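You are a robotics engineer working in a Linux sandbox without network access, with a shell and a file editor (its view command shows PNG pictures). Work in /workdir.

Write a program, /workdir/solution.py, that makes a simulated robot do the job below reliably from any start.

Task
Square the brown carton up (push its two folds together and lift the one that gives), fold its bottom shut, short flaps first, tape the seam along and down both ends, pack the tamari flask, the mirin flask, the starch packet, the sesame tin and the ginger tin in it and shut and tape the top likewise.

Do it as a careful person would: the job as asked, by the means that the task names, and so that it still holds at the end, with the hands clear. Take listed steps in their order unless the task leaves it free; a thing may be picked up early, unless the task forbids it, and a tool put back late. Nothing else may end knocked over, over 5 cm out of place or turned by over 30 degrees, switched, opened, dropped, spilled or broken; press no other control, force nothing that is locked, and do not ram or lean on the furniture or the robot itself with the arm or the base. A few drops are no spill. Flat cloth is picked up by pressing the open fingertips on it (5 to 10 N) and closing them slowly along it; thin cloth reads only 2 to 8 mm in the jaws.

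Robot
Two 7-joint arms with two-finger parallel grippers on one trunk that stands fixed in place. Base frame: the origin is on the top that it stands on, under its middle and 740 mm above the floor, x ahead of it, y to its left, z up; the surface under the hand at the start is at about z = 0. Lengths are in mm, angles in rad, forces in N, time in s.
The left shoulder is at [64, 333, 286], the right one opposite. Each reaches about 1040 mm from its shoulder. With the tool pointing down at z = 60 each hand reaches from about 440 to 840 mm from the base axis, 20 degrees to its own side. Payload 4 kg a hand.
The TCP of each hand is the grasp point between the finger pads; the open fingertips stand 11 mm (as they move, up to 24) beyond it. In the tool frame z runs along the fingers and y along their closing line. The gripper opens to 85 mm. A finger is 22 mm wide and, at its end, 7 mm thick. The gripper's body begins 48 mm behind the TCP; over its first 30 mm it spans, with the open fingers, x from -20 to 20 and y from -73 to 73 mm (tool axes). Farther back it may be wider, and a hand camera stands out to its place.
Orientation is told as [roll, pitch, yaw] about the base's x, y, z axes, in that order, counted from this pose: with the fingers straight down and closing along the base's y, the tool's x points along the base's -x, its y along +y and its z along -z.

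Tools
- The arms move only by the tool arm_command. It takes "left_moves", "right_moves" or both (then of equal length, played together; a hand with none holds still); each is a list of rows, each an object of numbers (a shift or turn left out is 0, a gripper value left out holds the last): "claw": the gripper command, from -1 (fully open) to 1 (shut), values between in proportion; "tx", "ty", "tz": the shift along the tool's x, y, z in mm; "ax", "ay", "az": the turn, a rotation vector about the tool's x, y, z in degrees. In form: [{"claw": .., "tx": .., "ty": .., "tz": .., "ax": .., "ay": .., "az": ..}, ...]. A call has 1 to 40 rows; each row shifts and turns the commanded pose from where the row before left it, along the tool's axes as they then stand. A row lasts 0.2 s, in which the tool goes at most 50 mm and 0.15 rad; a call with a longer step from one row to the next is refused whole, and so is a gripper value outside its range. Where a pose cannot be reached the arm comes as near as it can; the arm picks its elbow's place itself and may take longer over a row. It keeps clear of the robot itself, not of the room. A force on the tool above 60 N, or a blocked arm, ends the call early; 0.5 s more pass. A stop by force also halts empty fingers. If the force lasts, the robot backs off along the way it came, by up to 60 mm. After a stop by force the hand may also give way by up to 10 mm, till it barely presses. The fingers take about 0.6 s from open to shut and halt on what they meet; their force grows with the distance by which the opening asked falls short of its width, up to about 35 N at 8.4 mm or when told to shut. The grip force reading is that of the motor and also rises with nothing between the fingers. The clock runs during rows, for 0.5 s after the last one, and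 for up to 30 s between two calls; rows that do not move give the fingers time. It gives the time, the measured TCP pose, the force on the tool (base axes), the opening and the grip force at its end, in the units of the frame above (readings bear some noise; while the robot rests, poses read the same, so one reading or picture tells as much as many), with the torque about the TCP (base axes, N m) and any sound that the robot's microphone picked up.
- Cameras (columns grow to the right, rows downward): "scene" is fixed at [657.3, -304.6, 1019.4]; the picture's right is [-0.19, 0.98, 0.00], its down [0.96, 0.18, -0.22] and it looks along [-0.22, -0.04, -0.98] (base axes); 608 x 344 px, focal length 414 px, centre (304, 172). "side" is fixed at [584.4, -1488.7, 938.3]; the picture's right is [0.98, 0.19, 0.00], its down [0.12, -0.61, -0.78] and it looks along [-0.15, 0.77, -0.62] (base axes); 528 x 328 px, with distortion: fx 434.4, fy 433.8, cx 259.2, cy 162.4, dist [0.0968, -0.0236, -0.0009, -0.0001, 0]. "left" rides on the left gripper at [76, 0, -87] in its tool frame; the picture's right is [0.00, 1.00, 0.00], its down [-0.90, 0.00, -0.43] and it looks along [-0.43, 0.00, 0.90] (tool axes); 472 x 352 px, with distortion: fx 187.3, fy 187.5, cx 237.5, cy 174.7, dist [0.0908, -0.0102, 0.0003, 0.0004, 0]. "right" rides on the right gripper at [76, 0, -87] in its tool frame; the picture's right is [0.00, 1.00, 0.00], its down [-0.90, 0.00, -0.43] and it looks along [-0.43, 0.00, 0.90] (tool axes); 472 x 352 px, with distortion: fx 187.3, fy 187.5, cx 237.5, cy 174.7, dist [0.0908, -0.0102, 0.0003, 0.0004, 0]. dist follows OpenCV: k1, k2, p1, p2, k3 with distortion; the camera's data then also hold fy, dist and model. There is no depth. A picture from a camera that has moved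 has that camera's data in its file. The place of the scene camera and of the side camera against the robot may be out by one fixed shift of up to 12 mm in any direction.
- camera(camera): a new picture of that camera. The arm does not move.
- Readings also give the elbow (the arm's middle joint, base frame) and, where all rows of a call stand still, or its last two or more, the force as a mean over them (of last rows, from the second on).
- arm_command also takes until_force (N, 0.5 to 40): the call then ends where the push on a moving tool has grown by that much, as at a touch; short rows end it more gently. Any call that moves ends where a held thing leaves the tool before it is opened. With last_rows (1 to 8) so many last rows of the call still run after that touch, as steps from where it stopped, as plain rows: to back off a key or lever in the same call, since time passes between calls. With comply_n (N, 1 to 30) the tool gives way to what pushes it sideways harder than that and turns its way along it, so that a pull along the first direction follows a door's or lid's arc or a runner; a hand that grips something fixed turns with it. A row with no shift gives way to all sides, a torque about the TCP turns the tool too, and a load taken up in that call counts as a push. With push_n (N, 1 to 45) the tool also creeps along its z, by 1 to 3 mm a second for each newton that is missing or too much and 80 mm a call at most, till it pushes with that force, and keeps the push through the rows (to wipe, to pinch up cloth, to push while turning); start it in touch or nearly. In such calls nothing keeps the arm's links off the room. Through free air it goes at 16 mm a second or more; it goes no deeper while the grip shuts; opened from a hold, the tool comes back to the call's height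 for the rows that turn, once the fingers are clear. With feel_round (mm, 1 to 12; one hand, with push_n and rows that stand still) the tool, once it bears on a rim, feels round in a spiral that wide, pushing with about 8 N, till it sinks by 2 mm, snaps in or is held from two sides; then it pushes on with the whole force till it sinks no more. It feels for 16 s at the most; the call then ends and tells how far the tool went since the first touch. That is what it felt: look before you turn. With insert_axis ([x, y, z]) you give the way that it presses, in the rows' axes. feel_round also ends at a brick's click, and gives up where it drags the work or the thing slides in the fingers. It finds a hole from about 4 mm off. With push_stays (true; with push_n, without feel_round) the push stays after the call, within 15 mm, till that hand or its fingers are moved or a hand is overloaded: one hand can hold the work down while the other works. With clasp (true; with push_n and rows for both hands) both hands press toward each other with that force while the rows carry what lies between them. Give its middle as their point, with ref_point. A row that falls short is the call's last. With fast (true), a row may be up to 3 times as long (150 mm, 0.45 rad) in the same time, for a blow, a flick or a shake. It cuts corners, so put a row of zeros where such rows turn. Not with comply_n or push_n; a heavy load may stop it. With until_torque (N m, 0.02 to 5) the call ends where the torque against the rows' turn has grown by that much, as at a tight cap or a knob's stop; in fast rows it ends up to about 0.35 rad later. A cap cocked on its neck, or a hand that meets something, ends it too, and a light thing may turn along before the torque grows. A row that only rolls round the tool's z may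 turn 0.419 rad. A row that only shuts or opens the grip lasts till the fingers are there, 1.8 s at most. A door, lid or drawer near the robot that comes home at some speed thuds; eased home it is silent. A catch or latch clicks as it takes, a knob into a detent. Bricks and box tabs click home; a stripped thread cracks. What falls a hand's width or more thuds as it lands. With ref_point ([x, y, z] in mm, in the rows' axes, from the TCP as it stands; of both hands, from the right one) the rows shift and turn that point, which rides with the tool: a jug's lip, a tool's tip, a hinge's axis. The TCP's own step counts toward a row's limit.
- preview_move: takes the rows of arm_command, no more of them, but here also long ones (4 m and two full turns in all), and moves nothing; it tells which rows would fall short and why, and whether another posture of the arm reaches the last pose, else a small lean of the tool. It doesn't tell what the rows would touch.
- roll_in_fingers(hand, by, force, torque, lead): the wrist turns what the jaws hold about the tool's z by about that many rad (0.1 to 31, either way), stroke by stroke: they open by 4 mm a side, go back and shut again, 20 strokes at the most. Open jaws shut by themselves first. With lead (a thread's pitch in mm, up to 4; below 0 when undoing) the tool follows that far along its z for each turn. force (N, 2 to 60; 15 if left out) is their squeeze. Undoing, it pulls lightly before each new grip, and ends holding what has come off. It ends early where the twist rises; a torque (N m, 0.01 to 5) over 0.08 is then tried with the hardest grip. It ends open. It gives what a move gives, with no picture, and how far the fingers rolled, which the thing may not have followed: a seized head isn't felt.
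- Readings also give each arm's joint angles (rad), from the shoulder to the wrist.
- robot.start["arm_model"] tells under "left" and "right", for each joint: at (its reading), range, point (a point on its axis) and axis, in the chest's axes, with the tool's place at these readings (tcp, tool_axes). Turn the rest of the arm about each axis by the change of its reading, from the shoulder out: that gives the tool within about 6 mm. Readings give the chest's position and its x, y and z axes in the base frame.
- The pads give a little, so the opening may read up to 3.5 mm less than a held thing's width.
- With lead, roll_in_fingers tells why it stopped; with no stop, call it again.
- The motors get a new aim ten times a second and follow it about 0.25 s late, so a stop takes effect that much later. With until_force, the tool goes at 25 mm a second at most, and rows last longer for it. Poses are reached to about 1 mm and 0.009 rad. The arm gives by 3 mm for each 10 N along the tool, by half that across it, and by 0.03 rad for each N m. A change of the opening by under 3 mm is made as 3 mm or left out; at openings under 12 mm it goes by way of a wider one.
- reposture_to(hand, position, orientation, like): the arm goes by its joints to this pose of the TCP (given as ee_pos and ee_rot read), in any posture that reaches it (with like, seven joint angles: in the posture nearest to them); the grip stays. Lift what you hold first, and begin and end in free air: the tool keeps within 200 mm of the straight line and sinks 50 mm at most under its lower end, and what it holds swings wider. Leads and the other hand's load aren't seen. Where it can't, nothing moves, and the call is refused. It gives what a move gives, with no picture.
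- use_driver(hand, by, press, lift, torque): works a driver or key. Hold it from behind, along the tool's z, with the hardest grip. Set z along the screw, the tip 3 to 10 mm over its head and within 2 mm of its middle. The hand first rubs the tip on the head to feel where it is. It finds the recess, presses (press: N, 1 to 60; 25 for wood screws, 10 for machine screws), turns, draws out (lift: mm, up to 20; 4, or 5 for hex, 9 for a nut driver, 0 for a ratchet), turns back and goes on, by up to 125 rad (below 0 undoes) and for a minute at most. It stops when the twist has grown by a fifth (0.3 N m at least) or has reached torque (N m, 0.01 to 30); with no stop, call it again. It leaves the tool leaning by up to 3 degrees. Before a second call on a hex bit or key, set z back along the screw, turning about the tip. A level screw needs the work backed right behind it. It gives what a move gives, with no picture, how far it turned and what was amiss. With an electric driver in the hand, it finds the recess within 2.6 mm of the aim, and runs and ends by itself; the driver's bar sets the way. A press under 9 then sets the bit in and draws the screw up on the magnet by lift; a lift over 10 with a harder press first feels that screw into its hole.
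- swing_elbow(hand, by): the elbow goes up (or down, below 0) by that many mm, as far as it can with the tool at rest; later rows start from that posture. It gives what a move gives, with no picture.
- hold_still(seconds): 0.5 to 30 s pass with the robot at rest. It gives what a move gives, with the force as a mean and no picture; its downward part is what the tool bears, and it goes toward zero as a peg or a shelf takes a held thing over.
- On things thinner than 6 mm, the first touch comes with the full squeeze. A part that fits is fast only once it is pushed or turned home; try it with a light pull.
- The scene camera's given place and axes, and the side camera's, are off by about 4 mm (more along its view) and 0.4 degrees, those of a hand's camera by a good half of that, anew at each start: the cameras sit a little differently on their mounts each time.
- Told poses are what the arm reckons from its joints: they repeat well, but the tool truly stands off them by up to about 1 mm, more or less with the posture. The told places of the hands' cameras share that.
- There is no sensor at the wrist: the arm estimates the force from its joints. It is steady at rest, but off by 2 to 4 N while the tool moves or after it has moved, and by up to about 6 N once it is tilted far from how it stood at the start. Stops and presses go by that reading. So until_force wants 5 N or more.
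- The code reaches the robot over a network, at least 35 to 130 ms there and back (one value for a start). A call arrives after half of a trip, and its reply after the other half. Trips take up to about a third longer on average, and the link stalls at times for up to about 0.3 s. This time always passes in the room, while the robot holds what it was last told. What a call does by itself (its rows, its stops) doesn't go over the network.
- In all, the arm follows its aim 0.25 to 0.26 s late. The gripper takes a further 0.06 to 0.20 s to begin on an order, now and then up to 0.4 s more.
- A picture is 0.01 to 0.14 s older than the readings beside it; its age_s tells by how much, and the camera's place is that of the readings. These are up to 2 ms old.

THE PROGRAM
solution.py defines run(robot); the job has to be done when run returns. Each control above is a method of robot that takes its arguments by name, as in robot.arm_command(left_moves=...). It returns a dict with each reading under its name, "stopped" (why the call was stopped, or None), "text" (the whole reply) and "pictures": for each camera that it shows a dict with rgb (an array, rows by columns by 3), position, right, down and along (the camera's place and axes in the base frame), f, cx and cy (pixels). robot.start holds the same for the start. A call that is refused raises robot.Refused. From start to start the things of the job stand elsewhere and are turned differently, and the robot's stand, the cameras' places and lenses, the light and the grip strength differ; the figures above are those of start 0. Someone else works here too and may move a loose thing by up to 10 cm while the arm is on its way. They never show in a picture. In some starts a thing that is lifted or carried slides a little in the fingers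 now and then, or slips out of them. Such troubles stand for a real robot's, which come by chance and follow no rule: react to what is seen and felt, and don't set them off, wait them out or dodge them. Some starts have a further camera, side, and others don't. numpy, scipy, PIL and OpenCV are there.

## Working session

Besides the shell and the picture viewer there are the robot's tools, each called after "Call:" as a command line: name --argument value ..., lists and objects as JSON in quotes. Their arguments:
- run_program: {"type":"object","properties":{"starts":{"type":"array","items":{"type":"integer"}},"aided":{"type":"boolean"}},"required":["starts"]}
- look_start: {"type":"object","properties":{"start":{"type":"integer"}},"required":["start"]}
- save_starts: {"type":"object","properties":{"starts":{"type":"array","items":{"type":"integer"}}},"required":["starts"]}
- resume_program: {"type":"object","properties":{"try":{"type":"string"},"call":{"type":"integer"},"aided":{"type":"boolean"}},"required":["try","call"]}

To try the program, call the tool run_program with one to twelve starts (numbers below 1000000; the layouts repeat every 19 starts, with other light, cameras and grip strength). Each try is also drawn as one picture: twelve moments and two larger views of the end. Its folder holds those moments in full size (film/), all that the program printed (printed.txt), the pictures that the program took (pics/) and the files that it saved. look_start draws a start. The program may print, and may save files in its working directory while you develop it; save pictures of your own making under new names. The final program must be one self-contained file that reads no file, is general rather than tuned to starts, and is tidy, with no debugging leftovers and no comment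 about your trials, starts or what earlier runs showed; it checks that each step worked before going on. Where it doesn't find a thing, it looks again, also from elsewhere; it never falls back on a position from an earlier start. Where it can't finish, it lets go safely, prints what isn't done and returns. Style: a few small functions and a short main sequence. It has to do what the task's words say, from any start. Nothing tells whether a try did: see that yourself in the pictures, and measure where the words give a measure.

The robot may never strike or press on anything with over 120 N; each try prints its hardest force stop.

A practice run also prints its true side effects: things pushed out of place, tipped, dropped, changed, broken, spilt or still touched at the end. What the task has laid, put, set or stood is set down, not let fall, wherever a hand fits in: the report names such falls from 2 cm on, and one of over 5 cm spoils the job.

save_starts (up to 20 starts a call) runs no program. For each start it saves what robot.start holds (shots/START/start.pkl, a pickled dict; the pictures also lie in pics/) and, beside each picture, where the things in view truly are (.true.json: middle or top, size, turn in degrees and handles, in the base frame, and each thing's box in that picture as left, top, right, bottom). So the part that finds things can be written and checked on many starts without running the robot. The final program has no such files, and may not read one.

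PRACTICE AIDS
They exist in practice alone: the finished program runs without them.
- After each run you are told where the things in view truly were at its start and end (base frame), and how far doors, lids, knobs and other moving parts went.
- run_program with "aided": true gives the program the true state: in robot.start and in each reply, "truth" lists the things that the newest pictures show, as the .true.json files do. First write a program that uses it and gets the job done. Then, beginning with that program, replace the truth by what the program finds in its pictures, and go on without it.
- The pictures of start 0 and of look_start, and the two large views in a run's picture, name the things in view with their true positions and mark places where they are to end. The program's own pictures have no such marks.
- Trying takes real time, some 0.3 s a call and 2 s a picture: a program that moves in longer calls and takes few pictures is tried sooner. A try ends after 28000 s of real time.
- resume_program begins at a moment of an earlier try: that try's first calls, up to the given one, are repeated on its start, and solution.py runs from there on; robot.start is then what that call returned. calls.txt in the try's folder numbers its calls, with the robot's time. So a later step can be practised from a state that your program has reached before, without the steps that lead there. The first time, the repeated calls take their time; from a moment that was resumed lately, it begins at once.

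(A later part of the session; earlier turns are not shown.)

```bash
cd /workdir; for r in 011_start9 012_start9 013_start9; do echo "== $r"; cat runs/$r/solution.py | tail -14 | cut -c1-220; grep -v "want" runs/$r/printed.txt | cut -c1-150 | tail -18; done
```

```text
== 011_start9
    """closed fingers; leading tip edge at p, pushing along horizontal d, leaning back"""
    d=unit(d); a=np.radians(lean)
    return aim(p,d*np.sin(a)-Z*np.cos(a),x=d)@shift(-11,0,-24)
def run(robot):
    b=Bot(robot); C=flat_frame(b)
    L=lambda x,z=14: C@finger([x,0,z],X,35)
    R=lambda x,z=2: C@finger([x,0,z],-X,0)@shift(11,0,0)@turn(Z,180)@shift(11,0,0)
    def st(tag): b.show(tag,F=C); b.pic('side',tag); b.carton(C)
    b.grip('left',0); b.grip('right',0)
    b.to('right',R(180,100)); b.to('left',L(-185,100))
    b.move(L(-180),R(180),step=20); st('a')
    for x in (170,166,163,160,157,154,150):
        b.move(L(-x+3),R(x),step=3,wait=2); st(f'x{x}')
        if b.r['stopped']: break
[10] repose: R p[ 669.6 -598.4  124.4] e0.6/0.3 F[-0.8 -0.3  0.8] w0.0  
[21] repose: L p[ 359.3 -347.6  113.5] e0.2/0.3 F[ 1.9  0.  -0.1] w0.0  
[23] a: L p[-201.7   -0.    29.3] e2.2/0.4 F[0.  1.7 3.8] w0.0 R p[191.1   1.7  28.1] e2.7/0.4 F[-0.8  2.4  3.9] w0.0  
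   carton [-69.2  -0.1   2. ] [200.0, 96.0, 4.0] yaw -39.0 tilt 0  bbf=0 btf=0 bw=178 ftf=0 lbf=0 ltf=0 lw=2 rbf=-0
[25] x170: L p[-190.     0.3   27.4] e0.4/0.3 F[-0.4  2.   0.9] w0.0 R p[181.    0.2  26.3] e0.3/0.3 F[3.2 0.2 0.3] w0.0  
   carton [-70.6   0.    2. ] [200.0, 96.0, 4.0] yaw -39.0 tilt 0  bbf=0 btf=0 bw=178 ftf=0 lbf=0 ltf=0 lw=2 rbf=-0
[26] x166: L p[-185.8    0.2   27.5] e0.3/0.3 F[-3.1  2.   1.7] w0.0 R p[177.1  -0.1  26.5] e0.5/0.4 F[4.  1.1 2.3] w0.0  
   carton [-74.2  -0.3   2. ] [200.0, 96.0, 4.0] yaw -39.0 tilt 0  bbf=0 btf=0 bw=178 ftf=0 lbf=0 ltf=0 lw=2 rbf=-0
[28] x163: L p[-184.2   -0.6   28.8] e2.1/0.4 F[-6.4  3.1  3.9] w0.0 R p[176.4  -0.1  27.5] e2.9/0.7 F[6.4 0.  1.8] w0.0  
   carton [-74.2  -0.3   2. ] [200.0, 96.0, 4.0] yaw -39.0 tilt 0  bbf=0 btf=0 bw=178 fbf=0 lbf=0 ltf=0 lw=2 rbf=-0
[29] x160: L p[-183.6   -1.6   29.1] e4.4/0.3 F[-10.7   3.3   5.9] w0.0 R p[176.4  -0.7  28.1] e5.9/0.9 F[10.7  0.   1.6] w0.0  
   carton [-74.9  -1.    2. ] [200.0, 96.0, 4.0] yaw -39.0 tilt 0  bbf=0 btf=0 bw=178 fbf=0 lbf=0 ltf=0 lw=2 rbf=-0
[31] x157: L p[-182.5   -1.7   29.6] e6.4/0.5 F[-14.6   3.5   7.8] w0.0 R p[175.8  -1.5  29.6] e8.7/1.3 F[15.2 -0.7  1.3] w0.0  
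   carton [-74.9  -1.    3. ] [200.0, 96.0, 4.0] yaw -39.0 tilt 1  btf=0 bw=178 fbf=0 ftf=0 lbf=0 ltf=0 lw=2 rbf=-0
[32] x154: L p[-180.6   -2.7   31. ] e8.2/0.7 F[-17.2   2.8   8.9] w0.0 R p[175.6  -1.   31.4] e12.0/1.6 F[18.5 -0.5  0.4] w0.0  
   carton [-74.9  -1.    3. ] [200.0, 96.0, 4.0] yaw -39.0 tilt 1  btf=0 bw=178 fbf=0 ftf=0 lbf=0 ltf=0 lw=2 rbf=-0
[34] x150: L p[-179.    -3.8   32. ] e11.0/1.0 F[-21.1   3.1  11.4] w0.0 R p[174.6  -1.6  33.5] e15.6/2.2 F[24.2 -0.3  1.4] w0.0  
   carton [-75.7  -1.6   4. ] [200.0, 96.0, 4.0] yaw -39.0 tilt 1  btf=0 bw=178 fbf=0 ftf=0 lbf=0 ltf=0 lw=2 rbf=-0
== 012_start9
from lib import *
def finger(p,d,lean):
    """closed fingers; leading tip edge at p, pushing along horizontal d, leaning back"""
    d=unit(d); a=np.radians(lean)
    return aim(p,d*np.sin(a)-Z*np.cos(a),x=d)@shift(-11,0,-24)
def run(robot):
    b=Bot(robot); C=pose([440,-467,0])@turn(Z,-39)@shift(70,42,0)
    L=lambda x,z=14: C@finger([x,0,z],X,35)
    R=lambda x,z=2: C@finger([x,0,z],-X,0)@shift(11,0,0)@turn(Z,180)@shift(11,0,0)
    def st(tag): b.show(tag,F=C); b.pic('side',tag); b.carton(C)
    b.cmd={'left':L(-147),'right':R(150)}
    for x,z in ((150,12),(150,25),(146,25),(142,25),(138,25),(134,25),(130,25),(126,25)):
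        b.move(L(-x+3),R(x,z),step=3,wait=2); st(f'x{x}')
        if b.r['stopped']: break
[35] x150: L p[-179.5   -4.    32. ] e11.5/1.1 F[-21.3   3.3  11.2] w0.0 R p[174.   -1.4  43. ] e14.8/2.1 F[21.4  2.7  0.6] w0.0  
   carton [-75.7  -1.6   7. ] [200.0, 96.0, 4.0] yaw -39.0 tilt 3  bw=178 fbf=0 ftf=0 lbf=0 ltf=0 lw=2 rbf=-0 rw=2
[38] x150: L p[-180.    -4.7   32.1] e12.2/1.1 F[-21.7   2.8  11.3] w0.0 R p[172.6  -1.9  55.6] e13.5/2.0 F[20.5 -2.   1. ] w0.0  
   carton [-76.5  -2.2  10. ] [200.0, 96.0, 4.0] yaw -39.0 tilt 5  bw=178 fbf=0 ftf=0 lbf=0 ltf=0 lw=2 rbf=-0 rw=2
[39] x146: L p[-165.6   -1.8   35.7] e8.5/0.5 F[-8.   0.8  9.9] w0.0 R p[160.   -0.4  50.2] e3.2/0.5 F[ 6.8  0.7 -1. ] w0.0  
   carton [-89.8  -0.1   8. ] [200.0, 96.0, 4.0] yaw -39.0 tilt 4  bw=178 fbf=0 ftf=0 lbf=0 ltf=0 lw=2 rbf=-0 rw=2
[40] x142: L p[-162.9   -2.9   36.1] e9.3/0.5 F[-8.2  1.5 10.1] w0.0 R p[158.6  -1.1  50.7] e6.0/0.8 F[ 9.8  1.2 -0.5] w0.0  
   carton [-92.   -0.6   8. ] [200.0, 96.0, 4.0] yaw -39.0 tilt 4  bw=178 fbf=0 ftf=0 lbf=0 ltf=0 lw=2 rbf=-0 rw=2
[42] x138: L p[-159.    -3.5   37.1] e10.4/0.6 F[-8.5  1.5 11.1] w0.0 R p[155.3  -0.8  51.2] e6.7/1.0 F[12.2  0.9 -0.4] w0.0  
   carton [-94.8  -0.3   9. ] [200.0, 96.0, 4.0] yaw -39.0 tilt 4  bw=178 fbf=0 ftf=0 lbf=0 ltf=0 lw=2 rbf=-0 rw=2
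[43] x134: L p[-154.9   -3.9   37.7] e11.1/0.7 F[-9.3  1.8 11.3] w0.0 R p[151.1  -0.5  50.4] e6.3/1.0 F[11.1 -0.  -2.1] w0.0  
   carton [-99.1  -1.3   8. ] [200.0, 96.0, 4.0] yaw -39.0 tilt 4  bw=178 fbf=0 ftf=0 lbf=0 ltf=0 lw=2 rbf=-0 rw=2
[45] x130: L p[-151.    -3.9   38.6] e12.0/0.7 F[-9.1  1.1 11.4] w0.0 R p[147.   -1.   50.1] e6.2/0.9 F[12.7  0.2 -2.2] w0.0  
   carton [-103.4   -0.8    8. ] [200.0, 96.0, 4.0] yaw -39.0 tilt 4  bw=178 fbf=0 ftf=0 lbf=0 ltf=0 lw=2 rbf=-0 rw=2
[46] x126: L p[-147.    -4.3   39.3] e12.8/0.7 F[-9.1  1.  12.8] w0.0 R p[143.7  -0.8  50.1] e6.9/1.0 F[14.4  0.2 -1.6] w0.0  
   carton [-106.9   -1.1    8. ] [200.0, 96.0, 4.0] yaw -39.0 tilt 4  bw=178 fbf=0 ftf=0 lbf=0 ltf=0 lw=2 rbf=-0 rw=2
== 013_start9
def finger(p,d,lean,cam=1):
    """closed fingers; leading tip edge at p, pushing along horizontal d, leaning back"""
    d=unit(d); a=np.radians(lean)
    return aim(p,d*np.sin(a)-Z*np.cos(a),x=d)@shift(-11,0,-24)@turn(Z,0 if cam>0 else 180)
def run(robot):
    b=Bot(robot); C=pose([440,-467,0])@turn(Z,-39)@shift(70,42,0)
    L=lambda x,z=3: C@finger([x,0,z],X,10)
    R=lambda x,z=0: C@finger([x,0,z],-X,0,-1)
    def st(tag): b.show(tag,F=C); b.pic('side',tag); b.carton(C)
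    b.move(L(-178,60),R(178,60),step=20)
    b.move(L(-178),R(178),step=10,wait=3); st('a')
    for x in (168,163,158,153,148,143,138):
        b.move(L(-x,3),R(x,-(168-x)*.2),step=3,wait=2); st(f'x{x}')
        if b.r['stopped']: break
[33] x148: L p[-181.8   -4.2   26. ] e19.3/2.9 F[-30.3   3.6  13.8] w0.0 R p[181.5  -2.2  29.8] e24.6/3.6 F[30.5 -1.1  2. ] w0.0  
   carton [-68.8  -3.7   3. ] [200.0, 96.0, 4.0] yaw -39.0 tilt 1  bbf=0 btf=0 bw=178 fbf=0 lbf=0 ltf=0 lw=2 rbf=-0
[34] x143: L p[-181.7   -4.2   26. ] e24.1/3.0 F[-31.    2.3  13.7] w0.0 R p[181.4  -1.1  29.1] e29.2/4.3 F[30.2  0.   3. ] w0.0  
   carton [-68.   -3.1   3. ] [200.0, 96.0, 4.0] yaw -38.0 tilt 1  bbf=0 btf=0 bw=178 ftf=0 lbf=0 ltf=0 lw=2 rbf=-0
[35] SHORT: L p[ 377.  -367.3   26. ] e0.0/0.0 F[-22.6  21.1  13.7] w0.0 R p[ 661.2 -593.1   28.9] e0.0/0.0 F[ 23.8 -18.7   3. ] w0.0  ['left hand out
[[1.17, 1.5, -0.29, 0.04, 0.36, 1.51, -0.49], [-0.38, 1.03, 0.08, 1.08, -0.07, 0.94, -0.23]]
Traceback (most recent call last):
  File "solution.py", line 15, in run
    b.move(L(-x,3),R(x,-(168-x)*.2),step=3,wait=2); st(f'x{x}')
    ~~~~~~^^^^^^^^^^^^^^^^^^^^^^^^^^^^^^^^^^^^^^^^
  File "/workdir/lib.py", line 108, in move
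    s.show('SHORT'); print([s.q(h).round(2).tolist() for h in seq]); raise RuntimeError('short')
                                                                     ^^^^^^^^^^^^^^^^^^^^^^^^^^^
RuntimeError: short
```

```bash
cd /workdir; ls; cat build.sh; wc -l src/*.py; cat ed.py; cat whole.py; cat dev.py
```

```text
__pycache__
build.sh
data.py
dev.py
dry.py
dv.py
ed.py
ev.sh
final.py
lg.sh
lib.py
mont.py
old
pics
plan.py
prog.py
runs
shots
solution.py
src
start0
steps.py
tm.py
util.py
v
whole.py
cd /workdir; cat src/a_base.py src/b_vision.py src/c_steps.py > prog.py; grep -v "NOTE" prog.py > final.py
  304 src/a_base.py
  296 src/b_vision.py
  650 src/c_steps.py
 1250 total
"""ed.sub(file, old, new): exact single replacement"""
def sub(f,*pairs):
    p=f'/workdir/src/{f}.py'; s=open(p).read()
    for old,new in zip(pairs[::2],pairs[1::2]):
        assert s.count(old)==1,(s.count(old),old); s=s.replace(old,new)
    open(p,'w').write(s)
    open('/workdir/prog.py','w').write(''.join(open(f'/workdir/src/{n}.py').read() for n in ('a_base','b_vision','c_steps')))
import sys; sys.path.insert(0,'/workdir')
import dev
def run(robot):
    dev.go(robot)
"""logging, and the true state in place of chosen seeing functions"""
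import sys, pickle, os, numpy as np, cv2, traceback
import prog as P
from prog import *
import util
np.set_printoptions(precision=1,suppress=True,linewidth=250)
WATCH={}; RUN=[]; N=[0]; LOG=[None]; BOT=[None]
def log(*a):
    print(*a,file=LOG[0],flush=True)
def where():
    f=[l for l in traceback.extract_stack() if l.filename.endswith('prog.py') and l.name not in ('call','move','go','grip','grip_both','travel','look','run','<listcomp>','feel','close_on_flap','roll','follow','reposture')]
    return f'{f[-1].name}:{f[-1].lineno}' if f else ''
def xyy(F): return None if F is None else np.array([F[0,3],F[1,3],np.degrees(np.arctan2(F[1,0],F[0,0]))])
def tframe(t,name):
    if name=='carton':
        c=t.get('brown carton inside')
        return c and BASE@spot(*c['top'][:2],c['yaw'])@shift(70,42,0)
    c=t.get('red tape gun' if name=='tape gun' else name)
    return c and BASE@spot(*c['centre'][:2],c['yaw'])
def merged(views):
    t={}
    for v in views: t.update(v.truth)
    return t
def tbox(t,box):
    expected,top,flaps=box[:3]
    c=t.get('brown carton inside')
    if not c: return None
    y0=xyy(expected)[2]; F=spot(*at(BASE,c['top'])[:2],y0+(c['yaw']+45-y0+90)%180-90); a=list(flaps); known=[0]*4
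    for n,v in t.items():
        if n.endswith('flap'):
            p=at(inv(F)@BASE,v['pivot'])
            if p[2]>top-20: i=(0 if p[0]>0 else 1) if abs(p[0])>80 else (2 if p[1]>0 else 3); a[i]=v['now']; known[i]=1
    b=box._replace(frame=F,flaps=tuple(a)); tbox.known=known; return b
def rough_gun(p):
    im=util.rect(p,inv(BASE),850,1300,-250,250,res=2,z=54).astype(float); b,g,r=im.transpose(2,0,1)
    m=((r>1.45*g)&(abs(g-b)<.22*r)&(r>90)).astype(np.uint8); d=cv2.distanceTransform(m,cv2.DIST_L2,3); i,j=np.unravel_index(d.argmax(),d.shape)
    return spot(850+2*j+10,250-2*i-38,90)
def t_search_table(views,names):
    t=merged(views); o={n:tframe(t,n) for n in names}
    if 'tape gun' in names and o['tape gun'] is None: o['tape gun']=rough_gun(views[0].picture)
    return {n:f for n,f in o.items() if f is not None}
def t_locate(views,name,*a): return tframe(merged(views),name)
def t_locate_held_gun(view,expected):
    t=view.truth.get('red tape gun')
    if not t: return None
    tool=expected@GUN_GRASP; return tool@inv(t_gun_grasp(view,tool))
def t_locate_box(views,expected): return tbox(merged(views),expected)
def gun_hand(x,z,a): return shift(x,-17,z)@turn(Y,-a)@DOWN
def t_gun_grasp(view,tool):
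    t=view.truth.get('red tape gun')
    if not t: return GUN_GRASP
    c,k=at(inv(tool)@BASE,[t['centre'],t['handles'][0]]); d=c-k; a=np.degrees(np.arctan2(d[2],d[0])); e=-at(gun_hand(0,0,a),c); return gun_hand(e[0],e[2]+29,a)
def t_is_taped(*a): return True
def t_is_inside(*a): return True
def brief(r):
    if isinstance(r,dict): return {k:brief(v) for k,v in r.items()}
    if isinstance(r,Box): return f'{xyy(r.frame)} {np.round(r.flaps)}'
    if isinstance(r,np.ndarray) and r.shape==(4,4): return f'{xyy(r)}' if abs(r[2,2]-1)<1e-6 else f'{r[:3,3]} a{np.degrees(np.arctan2(r[0,2],-r[2,2])):.1f}'
    return r
def carton(t):
    c=t.get('brown carton')
    return '' if not c else f"[{at(BASE,c['centre'])} yaw {c['yaw']+45} tilt {c['tilt']} "+' '.join(''.join(w[0] for w in n.split()[2:])+'=%.0f'%v['now'] for n,v in sorted(t.items()) if 'now' in v and 'carton' in n)+']'
def t_slide_in_jaws(view,name,tool,grasp):
    t=view.truth.get(name)
    return t and at(inv(tool)@BASE,t['centre'])-at(inv(grasp),[0,0,GOODS[name].size[2]/2])
SEE=('locate','locate_box','locate_held_gun','is_taped','slide_in_jaws')
def plain(a):
    if isinstance(a,P.View): return dict(picture=a.picture,truth=a.truth,camera=a.name,hands=a.hands,mount=a.mount)
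    if isinstance(a,Box): return dict(box=tuple(a))
    return [plain(x) for x in a] if isinstance(a,list) else a
def install(truthful=SEE):
    if hasattr(P,'_orig'): return
    P._orig=1; LOG[0]=open('log.txt','w'); os.makedirs('see',exist_ok=True)
    call=Bot.call
    def logged(s,control,**k):
        BOT[0]=s; w=where()
        try: r=call(s,control,**k)
        except Trouble as e: log(w,'TROUBLE',e); raise
        hs=[h for h in HANDS if h+'_moves' in k or k.get('hand')==h]; st=s.state; N[0]+=1
        log(f"#{N[0]} {st['t']:.0f}s {w}",*[f"{h[0].upper()}{s.tool(h)[:3,3].round()} e{gap(s.tool(h),s.goal[h])[0]*(control=='arm_command'):.0f} F{s.force(h)} w{s.width(h):.1f}" for h in hs],*[l for l in st['text'].split('\n') if l.startswith('heard')],r or '')
        if r: print(f"#{N[0]}",w,r)
        if w.split(':')[0] in WATCH and control=='arm_command':
            v=s.look(WATCH[w.split(':')[0]]); cv2.imwrite(f'w{N[0]-1:03d}.png',v.picture['rgb'][:,:,::-1]); log('        ',carton(v.truth))
        pickle.dump({k:v for k,v in st.items() if k!='pictures'},open('end.state','wb'))
        return r
    Bot.call=logged
    def look(s,camera):
        r=s.robot.camera(camera=camera); N[0]+=1; hs=[(s.tool(h),s.width(h)) for h in HANDS]; v=P.View(r['pictures'][camera],hs,s.mounts.get(camera,0)); v.hands=hs; v.mount=s.mounts.get(camera,0)
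        v.picture=r['pictures'][camera]; v.truth={t['name']:t for t in r.get('truth',[])}; v.name=camera; v.jaws=s.width(camera) if camera in HANDS else None; return v
    Bot.look=look
    init=Bot.__init__
    def init2(s,robot):
        if RUN:
            real=P.mount_error,P.View; P.mount_error=P.View=lambda *a:0; robot.start['pictures']={L:0,R:0,**robot.start.get('pictures',{})}
            init(s,robot); P.mount_error,P.View=real; s.mounts=pickle.load(open(f'/workdir/runs/{RUN[0]}/mounts.pkl','rb'))
        else: init(s,robot); log('   mounts',*s.mounts.values(),np.round(P.NOTE[-2:],2)*100)
        pickle.dump(s.mounts,open('mounts.pkl','wb'))
    Bot.__init__=init2
    def wrap(name):
        own=getattr(P,name,None); true=globals()['t_'+name]
        def f(*a):
            w=where(); views=a[0] if isinstance(a[0],list) else [a[0]]; t=merged(views)
            r=(true if name in truthful else own)(*a)
            pickle.dump(dict(fn=name,where=w,args=[plain(x) for x in a],result=plain(r)),open(f'see/{N[0]:03d}_{name}.pkl','wb'))
            T=true(*a) if t else None; note='q%.2f'%np.ravel(P.NOTE[-1])[0] if name not in truthful and hasattr(P,'NOTE') else ''
            if name=='locate_held_gun': tool=a[1]@GUN_GRASP; o=[g is not None and brief(inv(g)@tool) for g in (r,T)]
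            elif name=='locate_box': o=[brief(r),T and r and f'err {xyy(inv(T.frame)@r.frame)} {np.round(np.subtract(r.flaps,T.flaps)*tbox.known)}',carton(t)]
            elif name=='locate': o=[a[1],brief(r),T is not None and r is not None and f'err {xyy(inv(T)@r)}',carton(t) if a[1]=='carton' else '']
            elif name=='slide_in_jaws': o=[a[1],r,np.array(P.NOTE[-1][1:]),'true',T]
            else: o=[np.round(np.multiply(P.NOTE[-3:],100)),r,carton(t)]
            log(f'   #{N[0]} {w} {name}',note,*o)
            if w.startswith('is_packed') and name=='locate': F=BOT[0].box.frame; log('      ',[(n[:3],at(inv(F)@BASE,t[n]['centre']).round().tolist(),t[n].get('tilt')) for n in GOODS if n in t and np.abs(at(inv(F)@BASE,t[n]['centre'])).max()<110])
            return r
        setattr(P,name,f)
    for n in SEE: wrap(n)
    def chk(good,complaint):
        if not good: log('TROUBLE',where(),complaint); raise Trouble(complaint)
    P.check=chk
def go(robot,main=None,truthful=()):
    install(truthful)
    try: (main or P.run)(robot); print('done')
    except Trouble as e: w=[f'{l.name}:{l.lineno}' for l in traceback.extract_tb(e.__traceback__) if l.filename.endswith('prog.py')]; print('TROUBLE',e,w); log('TROUBLE',e,w)
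```

```bash
cd /workdir; cat src/a_base.py
```

```text
"""Square up a flat carton, tape its bottom, pack five goods into it and tape its top.

Lengths are in mm and angles in degrees; poses are 4 x 4 matrices in the table frame, which is
the base frame turned so that x runs along the table and y toward the wall.
"""
import re
from collections import namedtuple
from contextlib import suppress
from functools import partial

import cv2
import numpy as np
from scipy.spatial.transform import Rotation

L, R = HANDS = 'left', 'right'
X, Y, Z = np.eye(3)
inv = np.linalg.inv
NOTE = []


class Trouble(Exception):
    """A step did not go as planned."""


class Blocked(Trouble):
    """The robot refused a move."""


def check(good, complaint):
    if not good:
        raise Trouble(complaint)


# ---------------------------------------------------------------- geometry

def sin(degrees):
    return np.sin(np.radians(degrees))


def cos(degrees):
    return np.cos(np.radians(degrees))


def unit(vector):
    return np.asarray(vector, float) / np.linalg.norm(vector)


def pose(point, axes=np.eye(3)):
    frame = np.eye(4)
    frame[:3, :3], frame[:3, 3] = axes, point
    return frame


def shift(*offset):
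    return pose(np.ravel(offset))


def turn(axis, degrees):
    return pose(0, Rotation.from_rotvec(axis * np.radians(degrees)).as_matrix())


def spot(x, y, yaw, z=0):
    return shift(x, y, z) @ turn(Z, yaw)


def aim(point, z, x=None, y=None):
    """The frame at a point with this z axis and its x (or y) axis near the one given."""
    z = unit(z)
    x = np.cross(y, z) if x is None else np.asarray(x, float)
    x = unit(x - z * (x @ z))
    return pose(point, np.column_stack([x, np.cross(z, x), z]))


def at(frame, points):
    return np.asarray(points, float) @ frame[:3, :3].T + frame[:3, 3]


def raised(frame, height):
    return shift(0, 0, height) @ frame


def backed(tool, distance):
    return tool @ shift(0, 0, -distance)


def rotation_between(a, b):
    return Rotation.from_matrix(a[:3, :3].T @ b[:3, :3]).as_rotvec()


def blend(a, b, share):
    part = Rotation.from_rotvec(rotation_between(a, b) * share).as_matrix()
    return pose(a[:3, 3] + share * (b[:3, 3] - a[:3, 3]), a[:3, :3] @ part)


def gap(a, b):
    """Distance and angle between two poses."""
    return np.linalg.norm(a[:3, 3] - b[:3, 3]), np.degrees(np.linalg.norm(rotation_between(a, b)))


def near(a, b, distance, angle):
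    return np.all(np.less(gap(a, b), (distance, angle)))


# ---------------------------------------------------------------- arms and hands

BASE = turn(Z, 45)
DOWN = aim(0, -Z, x=X)
CAMERA = aim([76, 0, -87], [-.431, 0, .902], x=Y)
SHOULDER = {L: at(BASE, [60, 330, 286]), R: at(BASE, [60, -330, 286])}
UPPER_ARM, FOREARM, WRIST = 421, 314.4, 309.5
JOINT_RANGE = np.array([3.05, 2.2, 3.05, 2.53, 3.05, 2.04, 3.05])


def tip(width):
    """How far the fingertips stand beyond the TCP at this opening."""
    return 24 - 57 * (1 - np.sqrt(1 - ((width / 2 - 5) / 57) ** 2))


def lean(toward_x, toward_y, spin):
    """Fingers down with the camera at heading spin, and the wrist leaning toward +x and +y."""
    return turn(X, -toward_y) @ turn(Y, toward_x) @ turn(Z, spin) @ DOWN


def slant(heading, angle, spin=0):
    """Fingers slanting toward a heading; the camera is on that side, or spin from it."""
    return turn(Z, heading) @ turn(Y, -angle) @ turn(Z, spin) @ DOWN


def touch(frame, attitude, point, normal=Z, width=0):
    """The tool pose whose fingertips lie against the plane through a point of the frame."""
    across = np.abs(normal @ attitude[:3, :3])
    stand_off = 10 * across[0] + (width / 2 + 6) * across[1]
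    return backed(frame @ shift(point + normal * stand_off) @ attitude, tip(width))


def watch(eye, target, top, tilt):
    """The tool pose whose camera sees the target tilt degrees above the picture's middle."""
    view = aim(eye, np.subtract(target, eye), y=-np.asarray(top, float))
    return view @ turn(X, -tilt) @ inv(CAMERA)


def limbs(hand, tool, swivel=0):
    """Elbow and wrist, from the shoulder, with the elbow swivelled out of its highest place."""
    wrist = at(tool, [0, 0, -WRIST]) - SHOULDER[hand]
    span, along = np.clip(np.linalg.norm(wrist), 110, 735), unit(wrist)
    up = unit(Z - along * along[2])
    foot = (UPPER_ARM ** 2 - FOREARM ** 2 + span ** 2) / (2 * span)
    outward = up * cos(swivel) + np.cross(along, up) * sin(swivel)
    return foot * along + np.sqrt(UPPER_ARM ** 2 - foot ** 2) * outward, wrist


def posture(hand, tool, swivel=0):
    """The joint angles (rad) that put the tool there with the elbow up."""
    elbow, wrist = (point @ BASE[:3, :3] for point in limbs(hand, tool, swivel))
    q1, q2 = np.arctan2(elbow[1], elbow[0]), np.arccos(elbow[2] / UPPER_ARM)
    if elbow[:2] @ wrist[:2] < 0:
        q1, q2 = q1 - np.copysign(np.pi, q1), -q2
    upper = Rotation.from_euler('ZY', [q1, q2]).as_matrix()
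    forearm = unit(wrist - elbow) @ upper
    q3, q4 = np.arctan2(forearm[1], forearm[0]), np.arccos(forearm[2])
    lower = upper @ Rotation.from_euler('ZY', [q3, q4]).as_matrix()
    rest = lower.T @ (inv(BASE) @ tool @ turn(Z, 180))[:3, :3]
    q5, q6, q7 = Rotation.from_matrix(rest).as_euler('ZYZ')
    side = 1 if hand == L else -1
    return np.array([-side * q1, q2, side * q3, q4, side * q5, q6, side * q7])


def reaches(hand, *tools):
    """Whether the arm takes all these poses with some play left in its joints."""
    return all(np.linalg.norm(limbs(hand, tool)[1]) < 725
               and np.all(np.abs(posture(hand, tool)) < JOINT_RANGE - .06) for tool in tools)


def hand_balls(tool, width):
    """Centres and radii of balls that fill the hand."""
    end = tip(width)
    finger = [(x, width / 2 + 3.5, end - z, 4.5) for x in (-6, 6) for z in (4, 12, 20)]
    finger += [(x, width / 2 + 8, end - 32, 8) for x in (-6, 6)]
    finger += [(0, width / 2 + 12, end - 48, 14), (0, width / 5 + 40, -58, 16),
               (0, width / 8 + 46, -74, 17), (55, 25, -175, 20)]
    body = [(0, 0, -68, 21), (76, 0, -97, 24), (50, 0, -115, 14), (-52, 0, -118, 24)]
    body += [(0, 0, -z, 42) for z in range(100, 320, 35)]
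    balls = np.vstack([finger, np.multiply(finger, [1, -1, 1, 1]), body])
    return at(tool, balls[:, :3]), balls[:, 3]


def clearance(hand, tool, width, blocks):
    """The hand's distance from its own arm and from blocks, each a frame on the table and a size."""
    centres, radii = hand_balls(tool, width)
    elbow = limbs(hand, tool)[0]
    arm = SHOULDER[hand] + np.vstack([np.linspace(-250 * Z, 0, 6), np.linspace(0, .8 * elbow, 8)])
    distances = [np.linalg.norm(centres[:, None] - arm, axis=2).min(axis=1) - 65]
    for frame, size in blocks:
        half = np.divide(size, 2)
        outside = np.abs(at(inv(frame), centres) - half * Z) - half
        distances.append(np.linalg.norm(np.maximum(outside, 0), axis=1))
    return (np.array(distances) - radii).min()


class Bot:
    """The robot, steered by poses in the table frame."""

    def __init__(self, robot):
        self.robot, self.state = robot, robot.start
        self.goal = {hand: self.tool(hand) for hand in HANDS}
        self.mounts = {hand: mount_error(View(robot.start['pictures'][hand]), self.tool(hand),
                                         self.width(hand)) for hand in HANDS}
        self.carrying = self.box = None
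        self.places, self.homes = {}, {}  # where things were last seen, and where tools belong

    def tool(self, hand):
        axes = Rotation.from_euler('xyz', self.state[hand + '_ee_rot']).as_matrix()
        return BASE @ pose(self.state[hand + '_ee_pos'], axes) @ turn(Y, 180)

    def force(self, hand):
        return BASE[:3, :3] @ self.state[hand + '_force']

    def width(self, hand):
        return self.state[hand + '_gripper_width']

    def call(self, control, **arguments):
        """Use a control, and tell what stopped it short, if anything."""
        try:
            self.state = getattr(self.robot, control)(**arguments)
        except self.robot.Refused as refusal:
            raise Blocked(f'a move was refused: {refusal}')
        stop = self.state['stopped'] or ('out of reach' in self.state['text'] and 'out of reach')
        if stop or 'push_n' in arguments:
            self.goal.update({hand: self.tool(hand) for hand in HANDS
                              if self.state['stopped'] or hand + '_moves' in arguments})
        return stop

    def move(self, left=None, right=None, jaws=None, step=45, swing=8, wait=0, **options):
        """Play a pose or a list of poses on each hand; jaws holds new openings by hand."""
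        paths = {hand: list(np.reshape(path, (-1, 4, 4)))
                 for hand, path in zip(HANDS, (left, right)) if path is not None}
        tracks = {hand: [self.goal[hand]] for hand in paths}
        for stations in zip(*paths.values()):
            legs = [(track, track[-1], end) for track, end in zip(tracks.values(), stations)]
            count = max(int(max(np.divide(gap(a, b), (step, swing))) + .999) for _, a, b in legs)
            for track, a, b in legs:
                track += [blend(a, b, share) for share in np.linspace(0, 1, max(count, 1) + 1)[1:]]
        for track in tracks.values():
            track += [track[-1]] * wait
        for first in range(0, len(track) - 1, 40):
            parts = {hand: track[first:first + 41] for hand, track in tracks.items()}
            self.goal.update({hand: part[-1] for hand, part in parts.items()})
            moves = {hand + '_moves': rows(part, (jaws or {}).get(hand)) for hand, part in parts.items()}
            stop = self.call('arm_command', **moves, **options)
            parted = re.search(r'row (\d+) \((\w+) hand\): the held thing left', stop or '')
            if parted and not (self.carrying and parted[2] == R):  # a hand that only pressed came free
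                rest = {hand: track[first + int(parted[1]):] for hand, track in tracks.items()}
                return self.move(**rest, jaws=jaws, step=step, **options)
            if stop and 'until_force' in options:
                return
            check(not stop, stop)

    def go(self, hand, path, width=None, **options):
        self.move(**{hand: path}, jaws={hand: width}, **options)

    def feel(self, hand, tool, step=5):
        """Go toward a pose, and stop at a touch."""
        self.go(hand, tool, step=step, until_force=9)

    def grip(self, hand, width):
        self.go(hand, self.goal[hand], width)

    def grip_both(self, left, right):
        self.move(self.goal[L], self.goal[R], {L: left, R: right}, wait=3)

    def travel(self, hand, tool, swivel=0):
        """Go through free air by the joints, into the elbow-up posture."""
        def reposture(goal):
            target = inv(BASE) @ goal @ turn(Y, 180)
            stop = self.call('reposture_to', hand=hand, position=target[:3, 3].tolist(),
                             orientation=Rotation.from_matrix(target[:3, :3]).as_euler('xyz').tolist(),
                             like=posture(hand, goal, swivel).tolist())
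            check(not stop, stop)
            self.goal[hand] = goal

        halfway = raised(blend(self.goal[hand], tool, .5), 50)
        for goal in (tool, halfway, tool, tool) * 3:  # the robot does not always find a way at once
            if near(self.goal[hand], tool, .1, .1):
                return
            with suppress(Blocked):
                reposture(goal)
        check(near(self.goal[hand], tool, .1, .1), f'the {hand} arm finds no way')

    def look(self, camera):
        picture = self.robot.camera(camera=camera)['pictures'][camera]
        hands = [(self.tool(hand), self.width(hand)) for hand in HANDS]
        return View(picture, hands, self.mounts[camera])


def rows(track, width):
    """The arm_command rows that lead along a list of poses."""
    result = []
    for a, b in zip(track, track[1:]):
        step = *(inv(a) @ b)[:3, 3], *np.degrees(rotation_between(a, b))
        result.append(dict(zip(('tx', 'ty', 'tz', 'ax', 'ay', 'az'), map(float, step))))
    if width is not None:
        result[0]['claw'] = float(np.clip(1 - 2 * width / 85, -1, 1))
    return result
```

```bash
cd /workdir; cat src/b_vision.py
```

```text
# ---------------------------------------------------------------- seeing

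def tones(rgb):
    """Lightness and two colour differences; exposure and colour cast only add constants to them."""
    mix = np.float32([[.15, 1, 0], [.3, -1, -1], [.05, 0, 1]])
    return np.log(np.asarray(rgb, np.float32) + 15) @ mix


def blur(image, sigma):
    return cv2.GaussianBlur(image, (0, 0), sigma)


class View:
    """A picture, read at points of the room."""

    def __init__(self, picture, hands=(), mount=0):
        self.picture, self.layers = picture, {}
        axes = np.column_stack([picture[axis] for axis in ('right', 'down', 'along')])
        self.frame = BASE @ pose(picture['position'], axes) @ shift(mount)
        self.eye = self.frame[:3, 3]
        self.tones = tones(picture['rgb'])
        self.free = np.ones(self.tones.shape[:2], np.float32)
        for tool, width in hands:
            self.mask(*hand_balls(tool, width))
        slopes = blur(np.log(picture['rgb'].astype(np.float32) + 15), .7)
        gx, gy = (cv2.Sobel(slopes, -1, *order, scale=1 / 8) for order in ((1, 0), (0, 1)))
        strength = np.sqrt((gx * gx + gy * gy).sum(axis=2) + 1e-9)
        doubled = np.dstack([(gx * gx - gy * gy).sum(axis=2), (2 * gx * gy).sum(axis=2)])
        self.edges = doubled * (self.free / strength / (blur(strength, 3) + .02))[..., None]

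    def mask(self, centres, radii):
        """Blank out what these balls hide."""
        depths = at(inv(self.frame), centres)[:, 2]
        for pixel, radius, depth in zip(self.pixels(centres, pose(0)), radii, depths):
            if depth > radius + 30:
                cv2.circle(self.free, pixel.astype(int).tolist(), int((radius + 5) * self.picture['f'] / depth), 0, -1)

    def pixels(self, points, frames):
        """Columns and rows of points, for each of the frames that they may belong to."""
        picture, to_camera = self.picture, (inv(self.frame) @ frames).astype(np.float32)
        flat = np.reshape(points, (-1, 3)).astype(np.float32)
        x, y, z = np.moveaxis(to_camera[..., :3, :3] @ flat.T + to_camera[..., :3, 3:], -2, 0)
        x, y = x / np.maximum(z, 1), y / np.maximum(z, 1)
        k1, k2 = np.float32(picture.get('dist', (0, 0))[:2])
        square = np.minimum(x * x + y * y, 4)
        scale = picture['f'] * (1 + k1 * square + k2 * square ** 2)
        pixels = np.stack([x * scale + picture['cx'], y * scale + picture['cy']], axis=-1)
        return pixels.reshape(*np.shape(frames)[:-2], *np.shape(points)[:-1], 2).astype(np.float32)

    def read(self, layer, pixels, sigma=.5):
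        """A layer's values at pixels, blurred by about sigma pixels; zero outside the picture."""
        key = layer, round(2 * np.log2(max(sigma, .5)))
        if key not in self.layers:
            self.layers[key] = blur(getattr(self, layer), 2 ** (key[1] / 2))
        table = pixels.reshape(-1, pixels.shape[-2], 2)
        values = [cv2.remap(self.layers[key], table[first:first + 30000], None, cv2.INTER_LINEAR)
                  for first in range(0, len(table), 30000)]
        return np.concatenate(values).reshape(*pixels.shape[:-1], -1)

    def spread(self, frames, length):
        """How many pixels a length takes up at the frames' place."""
        return length * self.picture['f'] / np.linalg.norm(frames[:, :3, 3].mean(axis=0) - self.eye)

    def edge_fit(self, lines, frames, slack):
        """For each frame and each short line, how clearly an edge runs along it."""
        start, end = (self.pixels(lines[..., index, :], frames) for index in (0, 1))
        dx, dy = np.moveaxis(end - start, -1, 0)
        seen = self.read('edges', (start + end) / 2, self.spread(frames, slack))
        along = seen[..., 0] * (dy * dy - dx * dx) - seen[..., 1] * 2 * dx * dy
        return np.tanh(along / (dx * dx + dy * dy + .05))

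    def colour_fit(self, look, frames, slack):
        """For each frame, the correlation of the tones seen at a look's spots with its own."""
        def covariance(a, b):
            sums = [np.einsum('fs,fsc->fc', weights, values) for values in (a, b)]
            return np.einsum('fs,fsc,fsc->f', weights, a, b) - (sums[0] * sums[1]).sum(axis=1) / total

        pixels = self.pixels(look.spots, frames)
        seen = self.read('tones', pixels, self.spread(frames, slack))
        own = np.broadcast_to(look.tones, seen.shape)
        weights = self.read('free', pixels)[..., 0] * look.weights
        total = weights.sum(axis=1) + 1e-6
        contrast = covariance(own, own)
        scale = np.sqrt(np.maximum((covariance(seen, seen) + .1 * contrast) * contrast, 1e-3))
        return covariance(seen, own) / scale * np.minimum(1, 1.25 * total / look.weights.sum())


def around(reach, step, swing, notch):
    """A grid of slides and turns in the x-y plane."""
    slides, turns = (size * np.arange(-round(span / size), round(span / size) + 1) for span, size in ((reach, step), (swing, notch)))
    frames = np.tile([turn(Z, angle) for angle in turns], (len(slides), len(slides), 1, 1, 1))
    frames[..., 0, 3], frames[..., 1, 3] = slides[:, None, None], slides[:, None]
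    return frames.reshape(-1, 4, 4)


def best_frame(rate, middle, reach, step, swing, notch):
    """The best rated frame near a given one, and its rating; the leaders of each round go on to a finer one."""
    frames = middle @ around(reach, step, swing, notch)
    while True:
        ratings = rate(frames, step / 3)
        leaders = np.argsort(-ratings)[:len(frames) // 80 + 4]
        if step < .5:
            return frames[leaders[0]], ratings[leaders[0]]
        step, notch = step * .55, notch * .55
        frames = (frames[leaders, None] @ around(step, step, notch, notch)).reshape(-1, 4, 4)


def trace(corners, spacing):
    """Short lines, as pairs of points, spread along a chain of corners."""
    corners, lines = np.asarray(corners, float), []
    for a, b in zip(corners, corners[1:]):
        count = max(1, round(np.linalg.norm(b - a) / spacing))
        lines += [a + (b - a) * (index + .5) / count + np.outer([-1, 1], unit(b - a)) for index in range(count)]
    return np.array(lines)


def mount_error(view, tool, width):
    """How far a hand's camera sits from its told place, judged by the edges of the finger pads."""
    inner = trace([(11, 0, 0), (-11, 0, 0), (-11, 0, -37)], 4)
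    side = trace([(11, 2, 0), (11, 7, 0), (11, 7, -37), (11, 2, -37), (11, 2, 0)], 3)
    pad = np.vstack([inner, side]) + [0, width / 2, tip(width)]
    lines, offset = np.vstack([pad, pad * [1, -1, 1]]), 0
    for step, count in ((1, 11), (.4, 3), (.15, 3)):
        offsets = offset + step * (np.argwhere(np.ones([2 * count + 1] * 3)) - count)
        frames = tool @ np.array([shift(offset) for offset in offsets])
        ratings = view.edge_fit(lines, frames, step / 2).mean(axis=1)
        offset = offsets[ratings.argmax()]
    NOTE.append(ratings.max())
    return -offset @ CAMERA[:3, :3] * (ratings.max() > .55)


def oblong(x0, x1, y0, y1):
    return [(x0, y0), (x1, y0), (x1, y1), (x0, y1)]


def disc(x, y, radius):
    return [(x + radius * cos(angle), y + radius * sin(angle)) for angle in range(0, 360, 15)]


Look = namedtuple('Look', 'lines spots tones weights cell trust least')
GREY, LABEL, KRAFT, RED = (170, 170, 170), (205, 205, 195), (150, 115, 75), (175, 50, 50)


def painted(cell, trust, least, *faces):
    """How a thing looks from above: faces (outline, height, colour) painted in turn over the table.

    It is sampled once a cell, trust tells how much its colours count beside its edges, and least
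    is the lowest rating that counts as a find.
    """
    spots, colours, weights, lines = [], [], [], []
    for x, y in around(12 * cell, cell, 0, 1)[:, :2, 3]:
        depths = [cv2.pointPolygonTest(np.float32(outline), (x, y), True) for outline, _, _ in faces]
        layers = [(0, GREY, .25)] + [(*face[1:], 1) for face, depth in zip(faces, depths) if depth > 0]
        if max(depths) > -1.5 * cell:
            height, colour, weight = layers[-1]
            spots, colours, weights = spots + [(x, y, height)], colours + [colour], weights + [weight]
    for outline, height, _ in faces:
        spacing = min(cell, cv2.arcLength(np.float32(outline), True) / 22)
        lines.append(trace([(*corner, height) for corner in (*outline, outline[0])], spacing))
    return Look(np.vstack(lines), np.array(spots), tones(colours), np.float32(weights), cell, trust, least)


def flask(body, cap):
    neck = [(23, -13), (39, -7.5), (39, 7.5), (23, 13)]
    return painted(6.7, 1.2, 1.03, (neck, 22, body), (oblong(-54, 23.5, -16, 16), 28, body),
                   (oblong(-44.5, 16, -11, 11), 33, LABEL), (oblong(39.5, 54, -10, 10), 22, cap))


def tin(radius, height, body):
    return painted(6, 1.2, 1.03, (disc(0, 0, radius), height, body), (oblong(-17, 17, -10, 10), height, LABEL))


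LOOKS = {'tamari flask': flask((40, 30, 30), RED),
         'mirin flask': flask((180, 140, 45), LABEL),
         'starch packet': painted(8, .25, .71, (oblong(-37, 37, -21, 21), 36, (180, 140, 90))),
         'sesame tin': tin(22.5, 38, (55, 125, 90)),
         'ginger tin': tin(21.5, 40, (210, 115, 60)),
         'carton': painted(20, .5, .56, (oblong(-167, -33, -117, 117), 7, KRAFT),
                           (oblong(-27, 167, -120, 120), 13, KRAFT), (oblong(-170, 170, -48, 48), 12, KRAFT)),
         'tape gun': painted(14, .8, .85, (oblong(-150, -22, -28, -8), 42, RED), (disc(36.5, 9.5, 54), 55, (185, 120, 55)),
                             (disc(36.5, 9.5, 38), 55, RED), (disc(142, -50.5, 11.5), 55, (45, 45, 45)))}


def likeness(views, look, frames, slack):
    return np.mean([view.edge_fit(look.lines, frames, slack).mean(axis=1)
                    + view.colour_fit(look, frames, slack) * look.trust for view in views], axis=0)


def locate(views, name, middle, reach, swing=180, doubt=0):
    """The frame of a thing that lies within this reach and swing of the middle, or None."""
    look = LOOKS[name]
    step = min(1.4 * look.cell, 20)
    frame, rating = best_frame(partial(likeness, views, look), middle, reach, step, swing, 20)
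    NOTE.append(rating - look.least)
    return frame if rating > look.least - doubt else None


def slide_in_jaws(view, name, tool, grasp):
    """How far a held good has slid along the tool's x; a long way takes clear evidence."""
    slides = np.arange(-72, 73, 3)
    frames = np.array([tool @ shift(slide, 0, 0) @ inv(grasp) for slide in slides])
    ratings = likeness([view], LOOKS[name], frames, 1)
    NOTE.append((ratings[np.abs(slides) > 6].max() - ratings[np.abs(slides) <= 6].max(), slides[ratings.argmax()], ratings.max()))
    return slides[np.argmax(ratings - .2 * (np.abs(slides) > 6))]


def locate_held_gun(view, expected):
    """The frame of the tape gun, which can slide and turn along the jaws that hold it, or None."""
    def rate(frames, slack):
        return view.edge_fit(choices, frames, slack).mean(axis=2).max(axis=1)

    hub = shift(36.5, 0, 55) @ turn(X, 90)
    rings = [[(*corner, z) for corner in disc(36.5, 9.5, radius)] for radius, z in ((54, 55), (38, 55), (14, 59))]
    lines = np.vstack([trace(ring, 15) for ring in rings] + [trace([(-22, -25, 42), (-22, -11, 42)], 2)])
    choices = np.array([at(inv(hub), lines + aside * Y) for aside in np.linspace(-5, 5, 11)])
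    frame, rating = best_frame(rate, expected @ hub, 24, 3, 15, 3)
    NOTE.append(rating)
    return frame @ inv(hub) if rating > .4 else None


# The standing carton's frame lies under its middle, x along the seam. Flap angles count inward
# from upright and are listed for the sides +x, -x, +y and -y; bare is a flap's length without tape.

Box = namedtuple('Box', 'frame top flaps bare', defaults=[72])


def panel(top, side, angle=None, length=72):
    """The corners of a flap at an angle, or without one of the wall under it."""
    distance, half, fold = (102, 70, top - 6) if side < 2 else (72, 100, top - 2)
    hinge = turn(Z, (0, 180, 90, -90)[side]) @ shift(distance, 0, fold)
    if angle is None:
        return at(hinge, [(2, y * (half + 2), z) for y, z in ((-1, 0), (-1, -fold), (1, -fold), (1, 0))])
    return at(hinge @ turn(Y, -angle), [(0, y * (half - 2), z) for y, z in ((-1, 0), (-1, length), (1, length), (1, 0))])


def in_sight(points, eye, panels):
    """Which points no panel hides from the eye."""
    free = np.ones(points.shape[:-1], bool)
    for a, b, _, d in panels:
        axes = inv(np.column_stack([b - a, d - a, unit(np.cross(b - a, d - a))]))
        source, ends = axes @ (eye - a), (points - a) @ axes.T
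        hits = source + (ends - source) * source[2] / (source[2] - ends[..., 2:] + 1e-9)
        free &= (ends[..., 2] * np.sign(source[2]) > -3) | (np.abs(hits[..., :2] - .5).max(axis=-1) > .5)
    return free


def locate_box(views, expected):
    """The standing carton with the angles of its upper flaps, or None."""
    def sighted(outlines, others):
        """The lines of some alternative outlines, and per view which of them can be seen."""
        lines = np.array([trace(outline, 15) for outline in outlines])
        shown = [in_sight(lines.mean(axis=2), at(inv(frame), view.eye), others)
                 & (view.read('free', view.pixels(lines.mean(axis=2), frame))[..., 0] > .5) for view in views]
        return lines, shown

    def support(lines, shown, frames, slack):
        return sum((view.edge_fit(lines, frames, slack) * seen).sum(axis=-1) for view, seen in zip(views, shown))

    def flap_choices(side, changes):
        others = walls + [panel(top, other, flaps[other]) for other in range(4) if other != side]
        return sighted([panel(top, side, flaps[side] + change, expected.bare) for change in changes], others)

    def rate(frames, slack):
        total = sum(support(*part, frames, slack).max(axis=1) for part in parts)
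        return total / (sum(np.mean(shown, axis=1).sum() for _, shown in parts) + 20)

    frame, top, flaps = expected.frame, expected.top, list(expected.flaps)
    walls = [panel(top, side) for side in range(4)]
    for reach, step, swing, play in ((110, 11, 28, [0]), (12, 4, 6, range(-9, 10, 3)), (4, 2, 2, range(-4, 5, 2))):
        panels = walls + [panel(top, side, flaps[side]) for side in range(4)]
        parts = [sighted([wall], panels) for wall in walls] + [flap_choices(side, play) for side in range(4)]
        frame, rating = best_frame(rate, frame, reach, step, swing, step / 2)
        for side in (2, 3) if min(flaps[2:]) > 45 else (2, 3, 0, 1):
            changes = np.arange(-90, 91, 2) - flaps[side]
            fits = support(*flap_choices(side, changes), frame[None], step / 3)[0]
            flaps[side] += changes[np.argmax(fits - np.abs(changes) / 15)]
    NOTE.append(rating)
    return expected._replace(frame=frame, flaps=tuple(flaps)) if rating > .35 else None


def is_taped(views, box):
    """Whether a strip that is redder than the card beside it covers the seam and both ends."""
    def redness(view, point):
        reds = view.read('tones', view.pixels(point + np.outer([-10, 10, -46, 46], Y), frame), 1)[:, 1]
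        return reds[:2].min() - reds[2:].mean()

    def covered(points, normal):
        """Whether tape shows at all of the points but one, which glare may hide."""
        facing = [view for view in views if (at(inv(frame), view.eye) - points[0]) @ normal > 0]
        NOTE.append(sorted(max(redness(view, point) for view in facing) for point in points)[1])
        return sum(all(redness(view, point) < .035 for view in facing) for point in points) <= 1

    frame, top = box.frame, box.top
    ends = [covered([(104 * side, 0, top - drop) for drop in (18, 25, 32, 39)], side * X) for side in (1, -1)]
    return covered([(x, 0, top) for x in range(-90, 71, 20)], Z) and all(ends)
```

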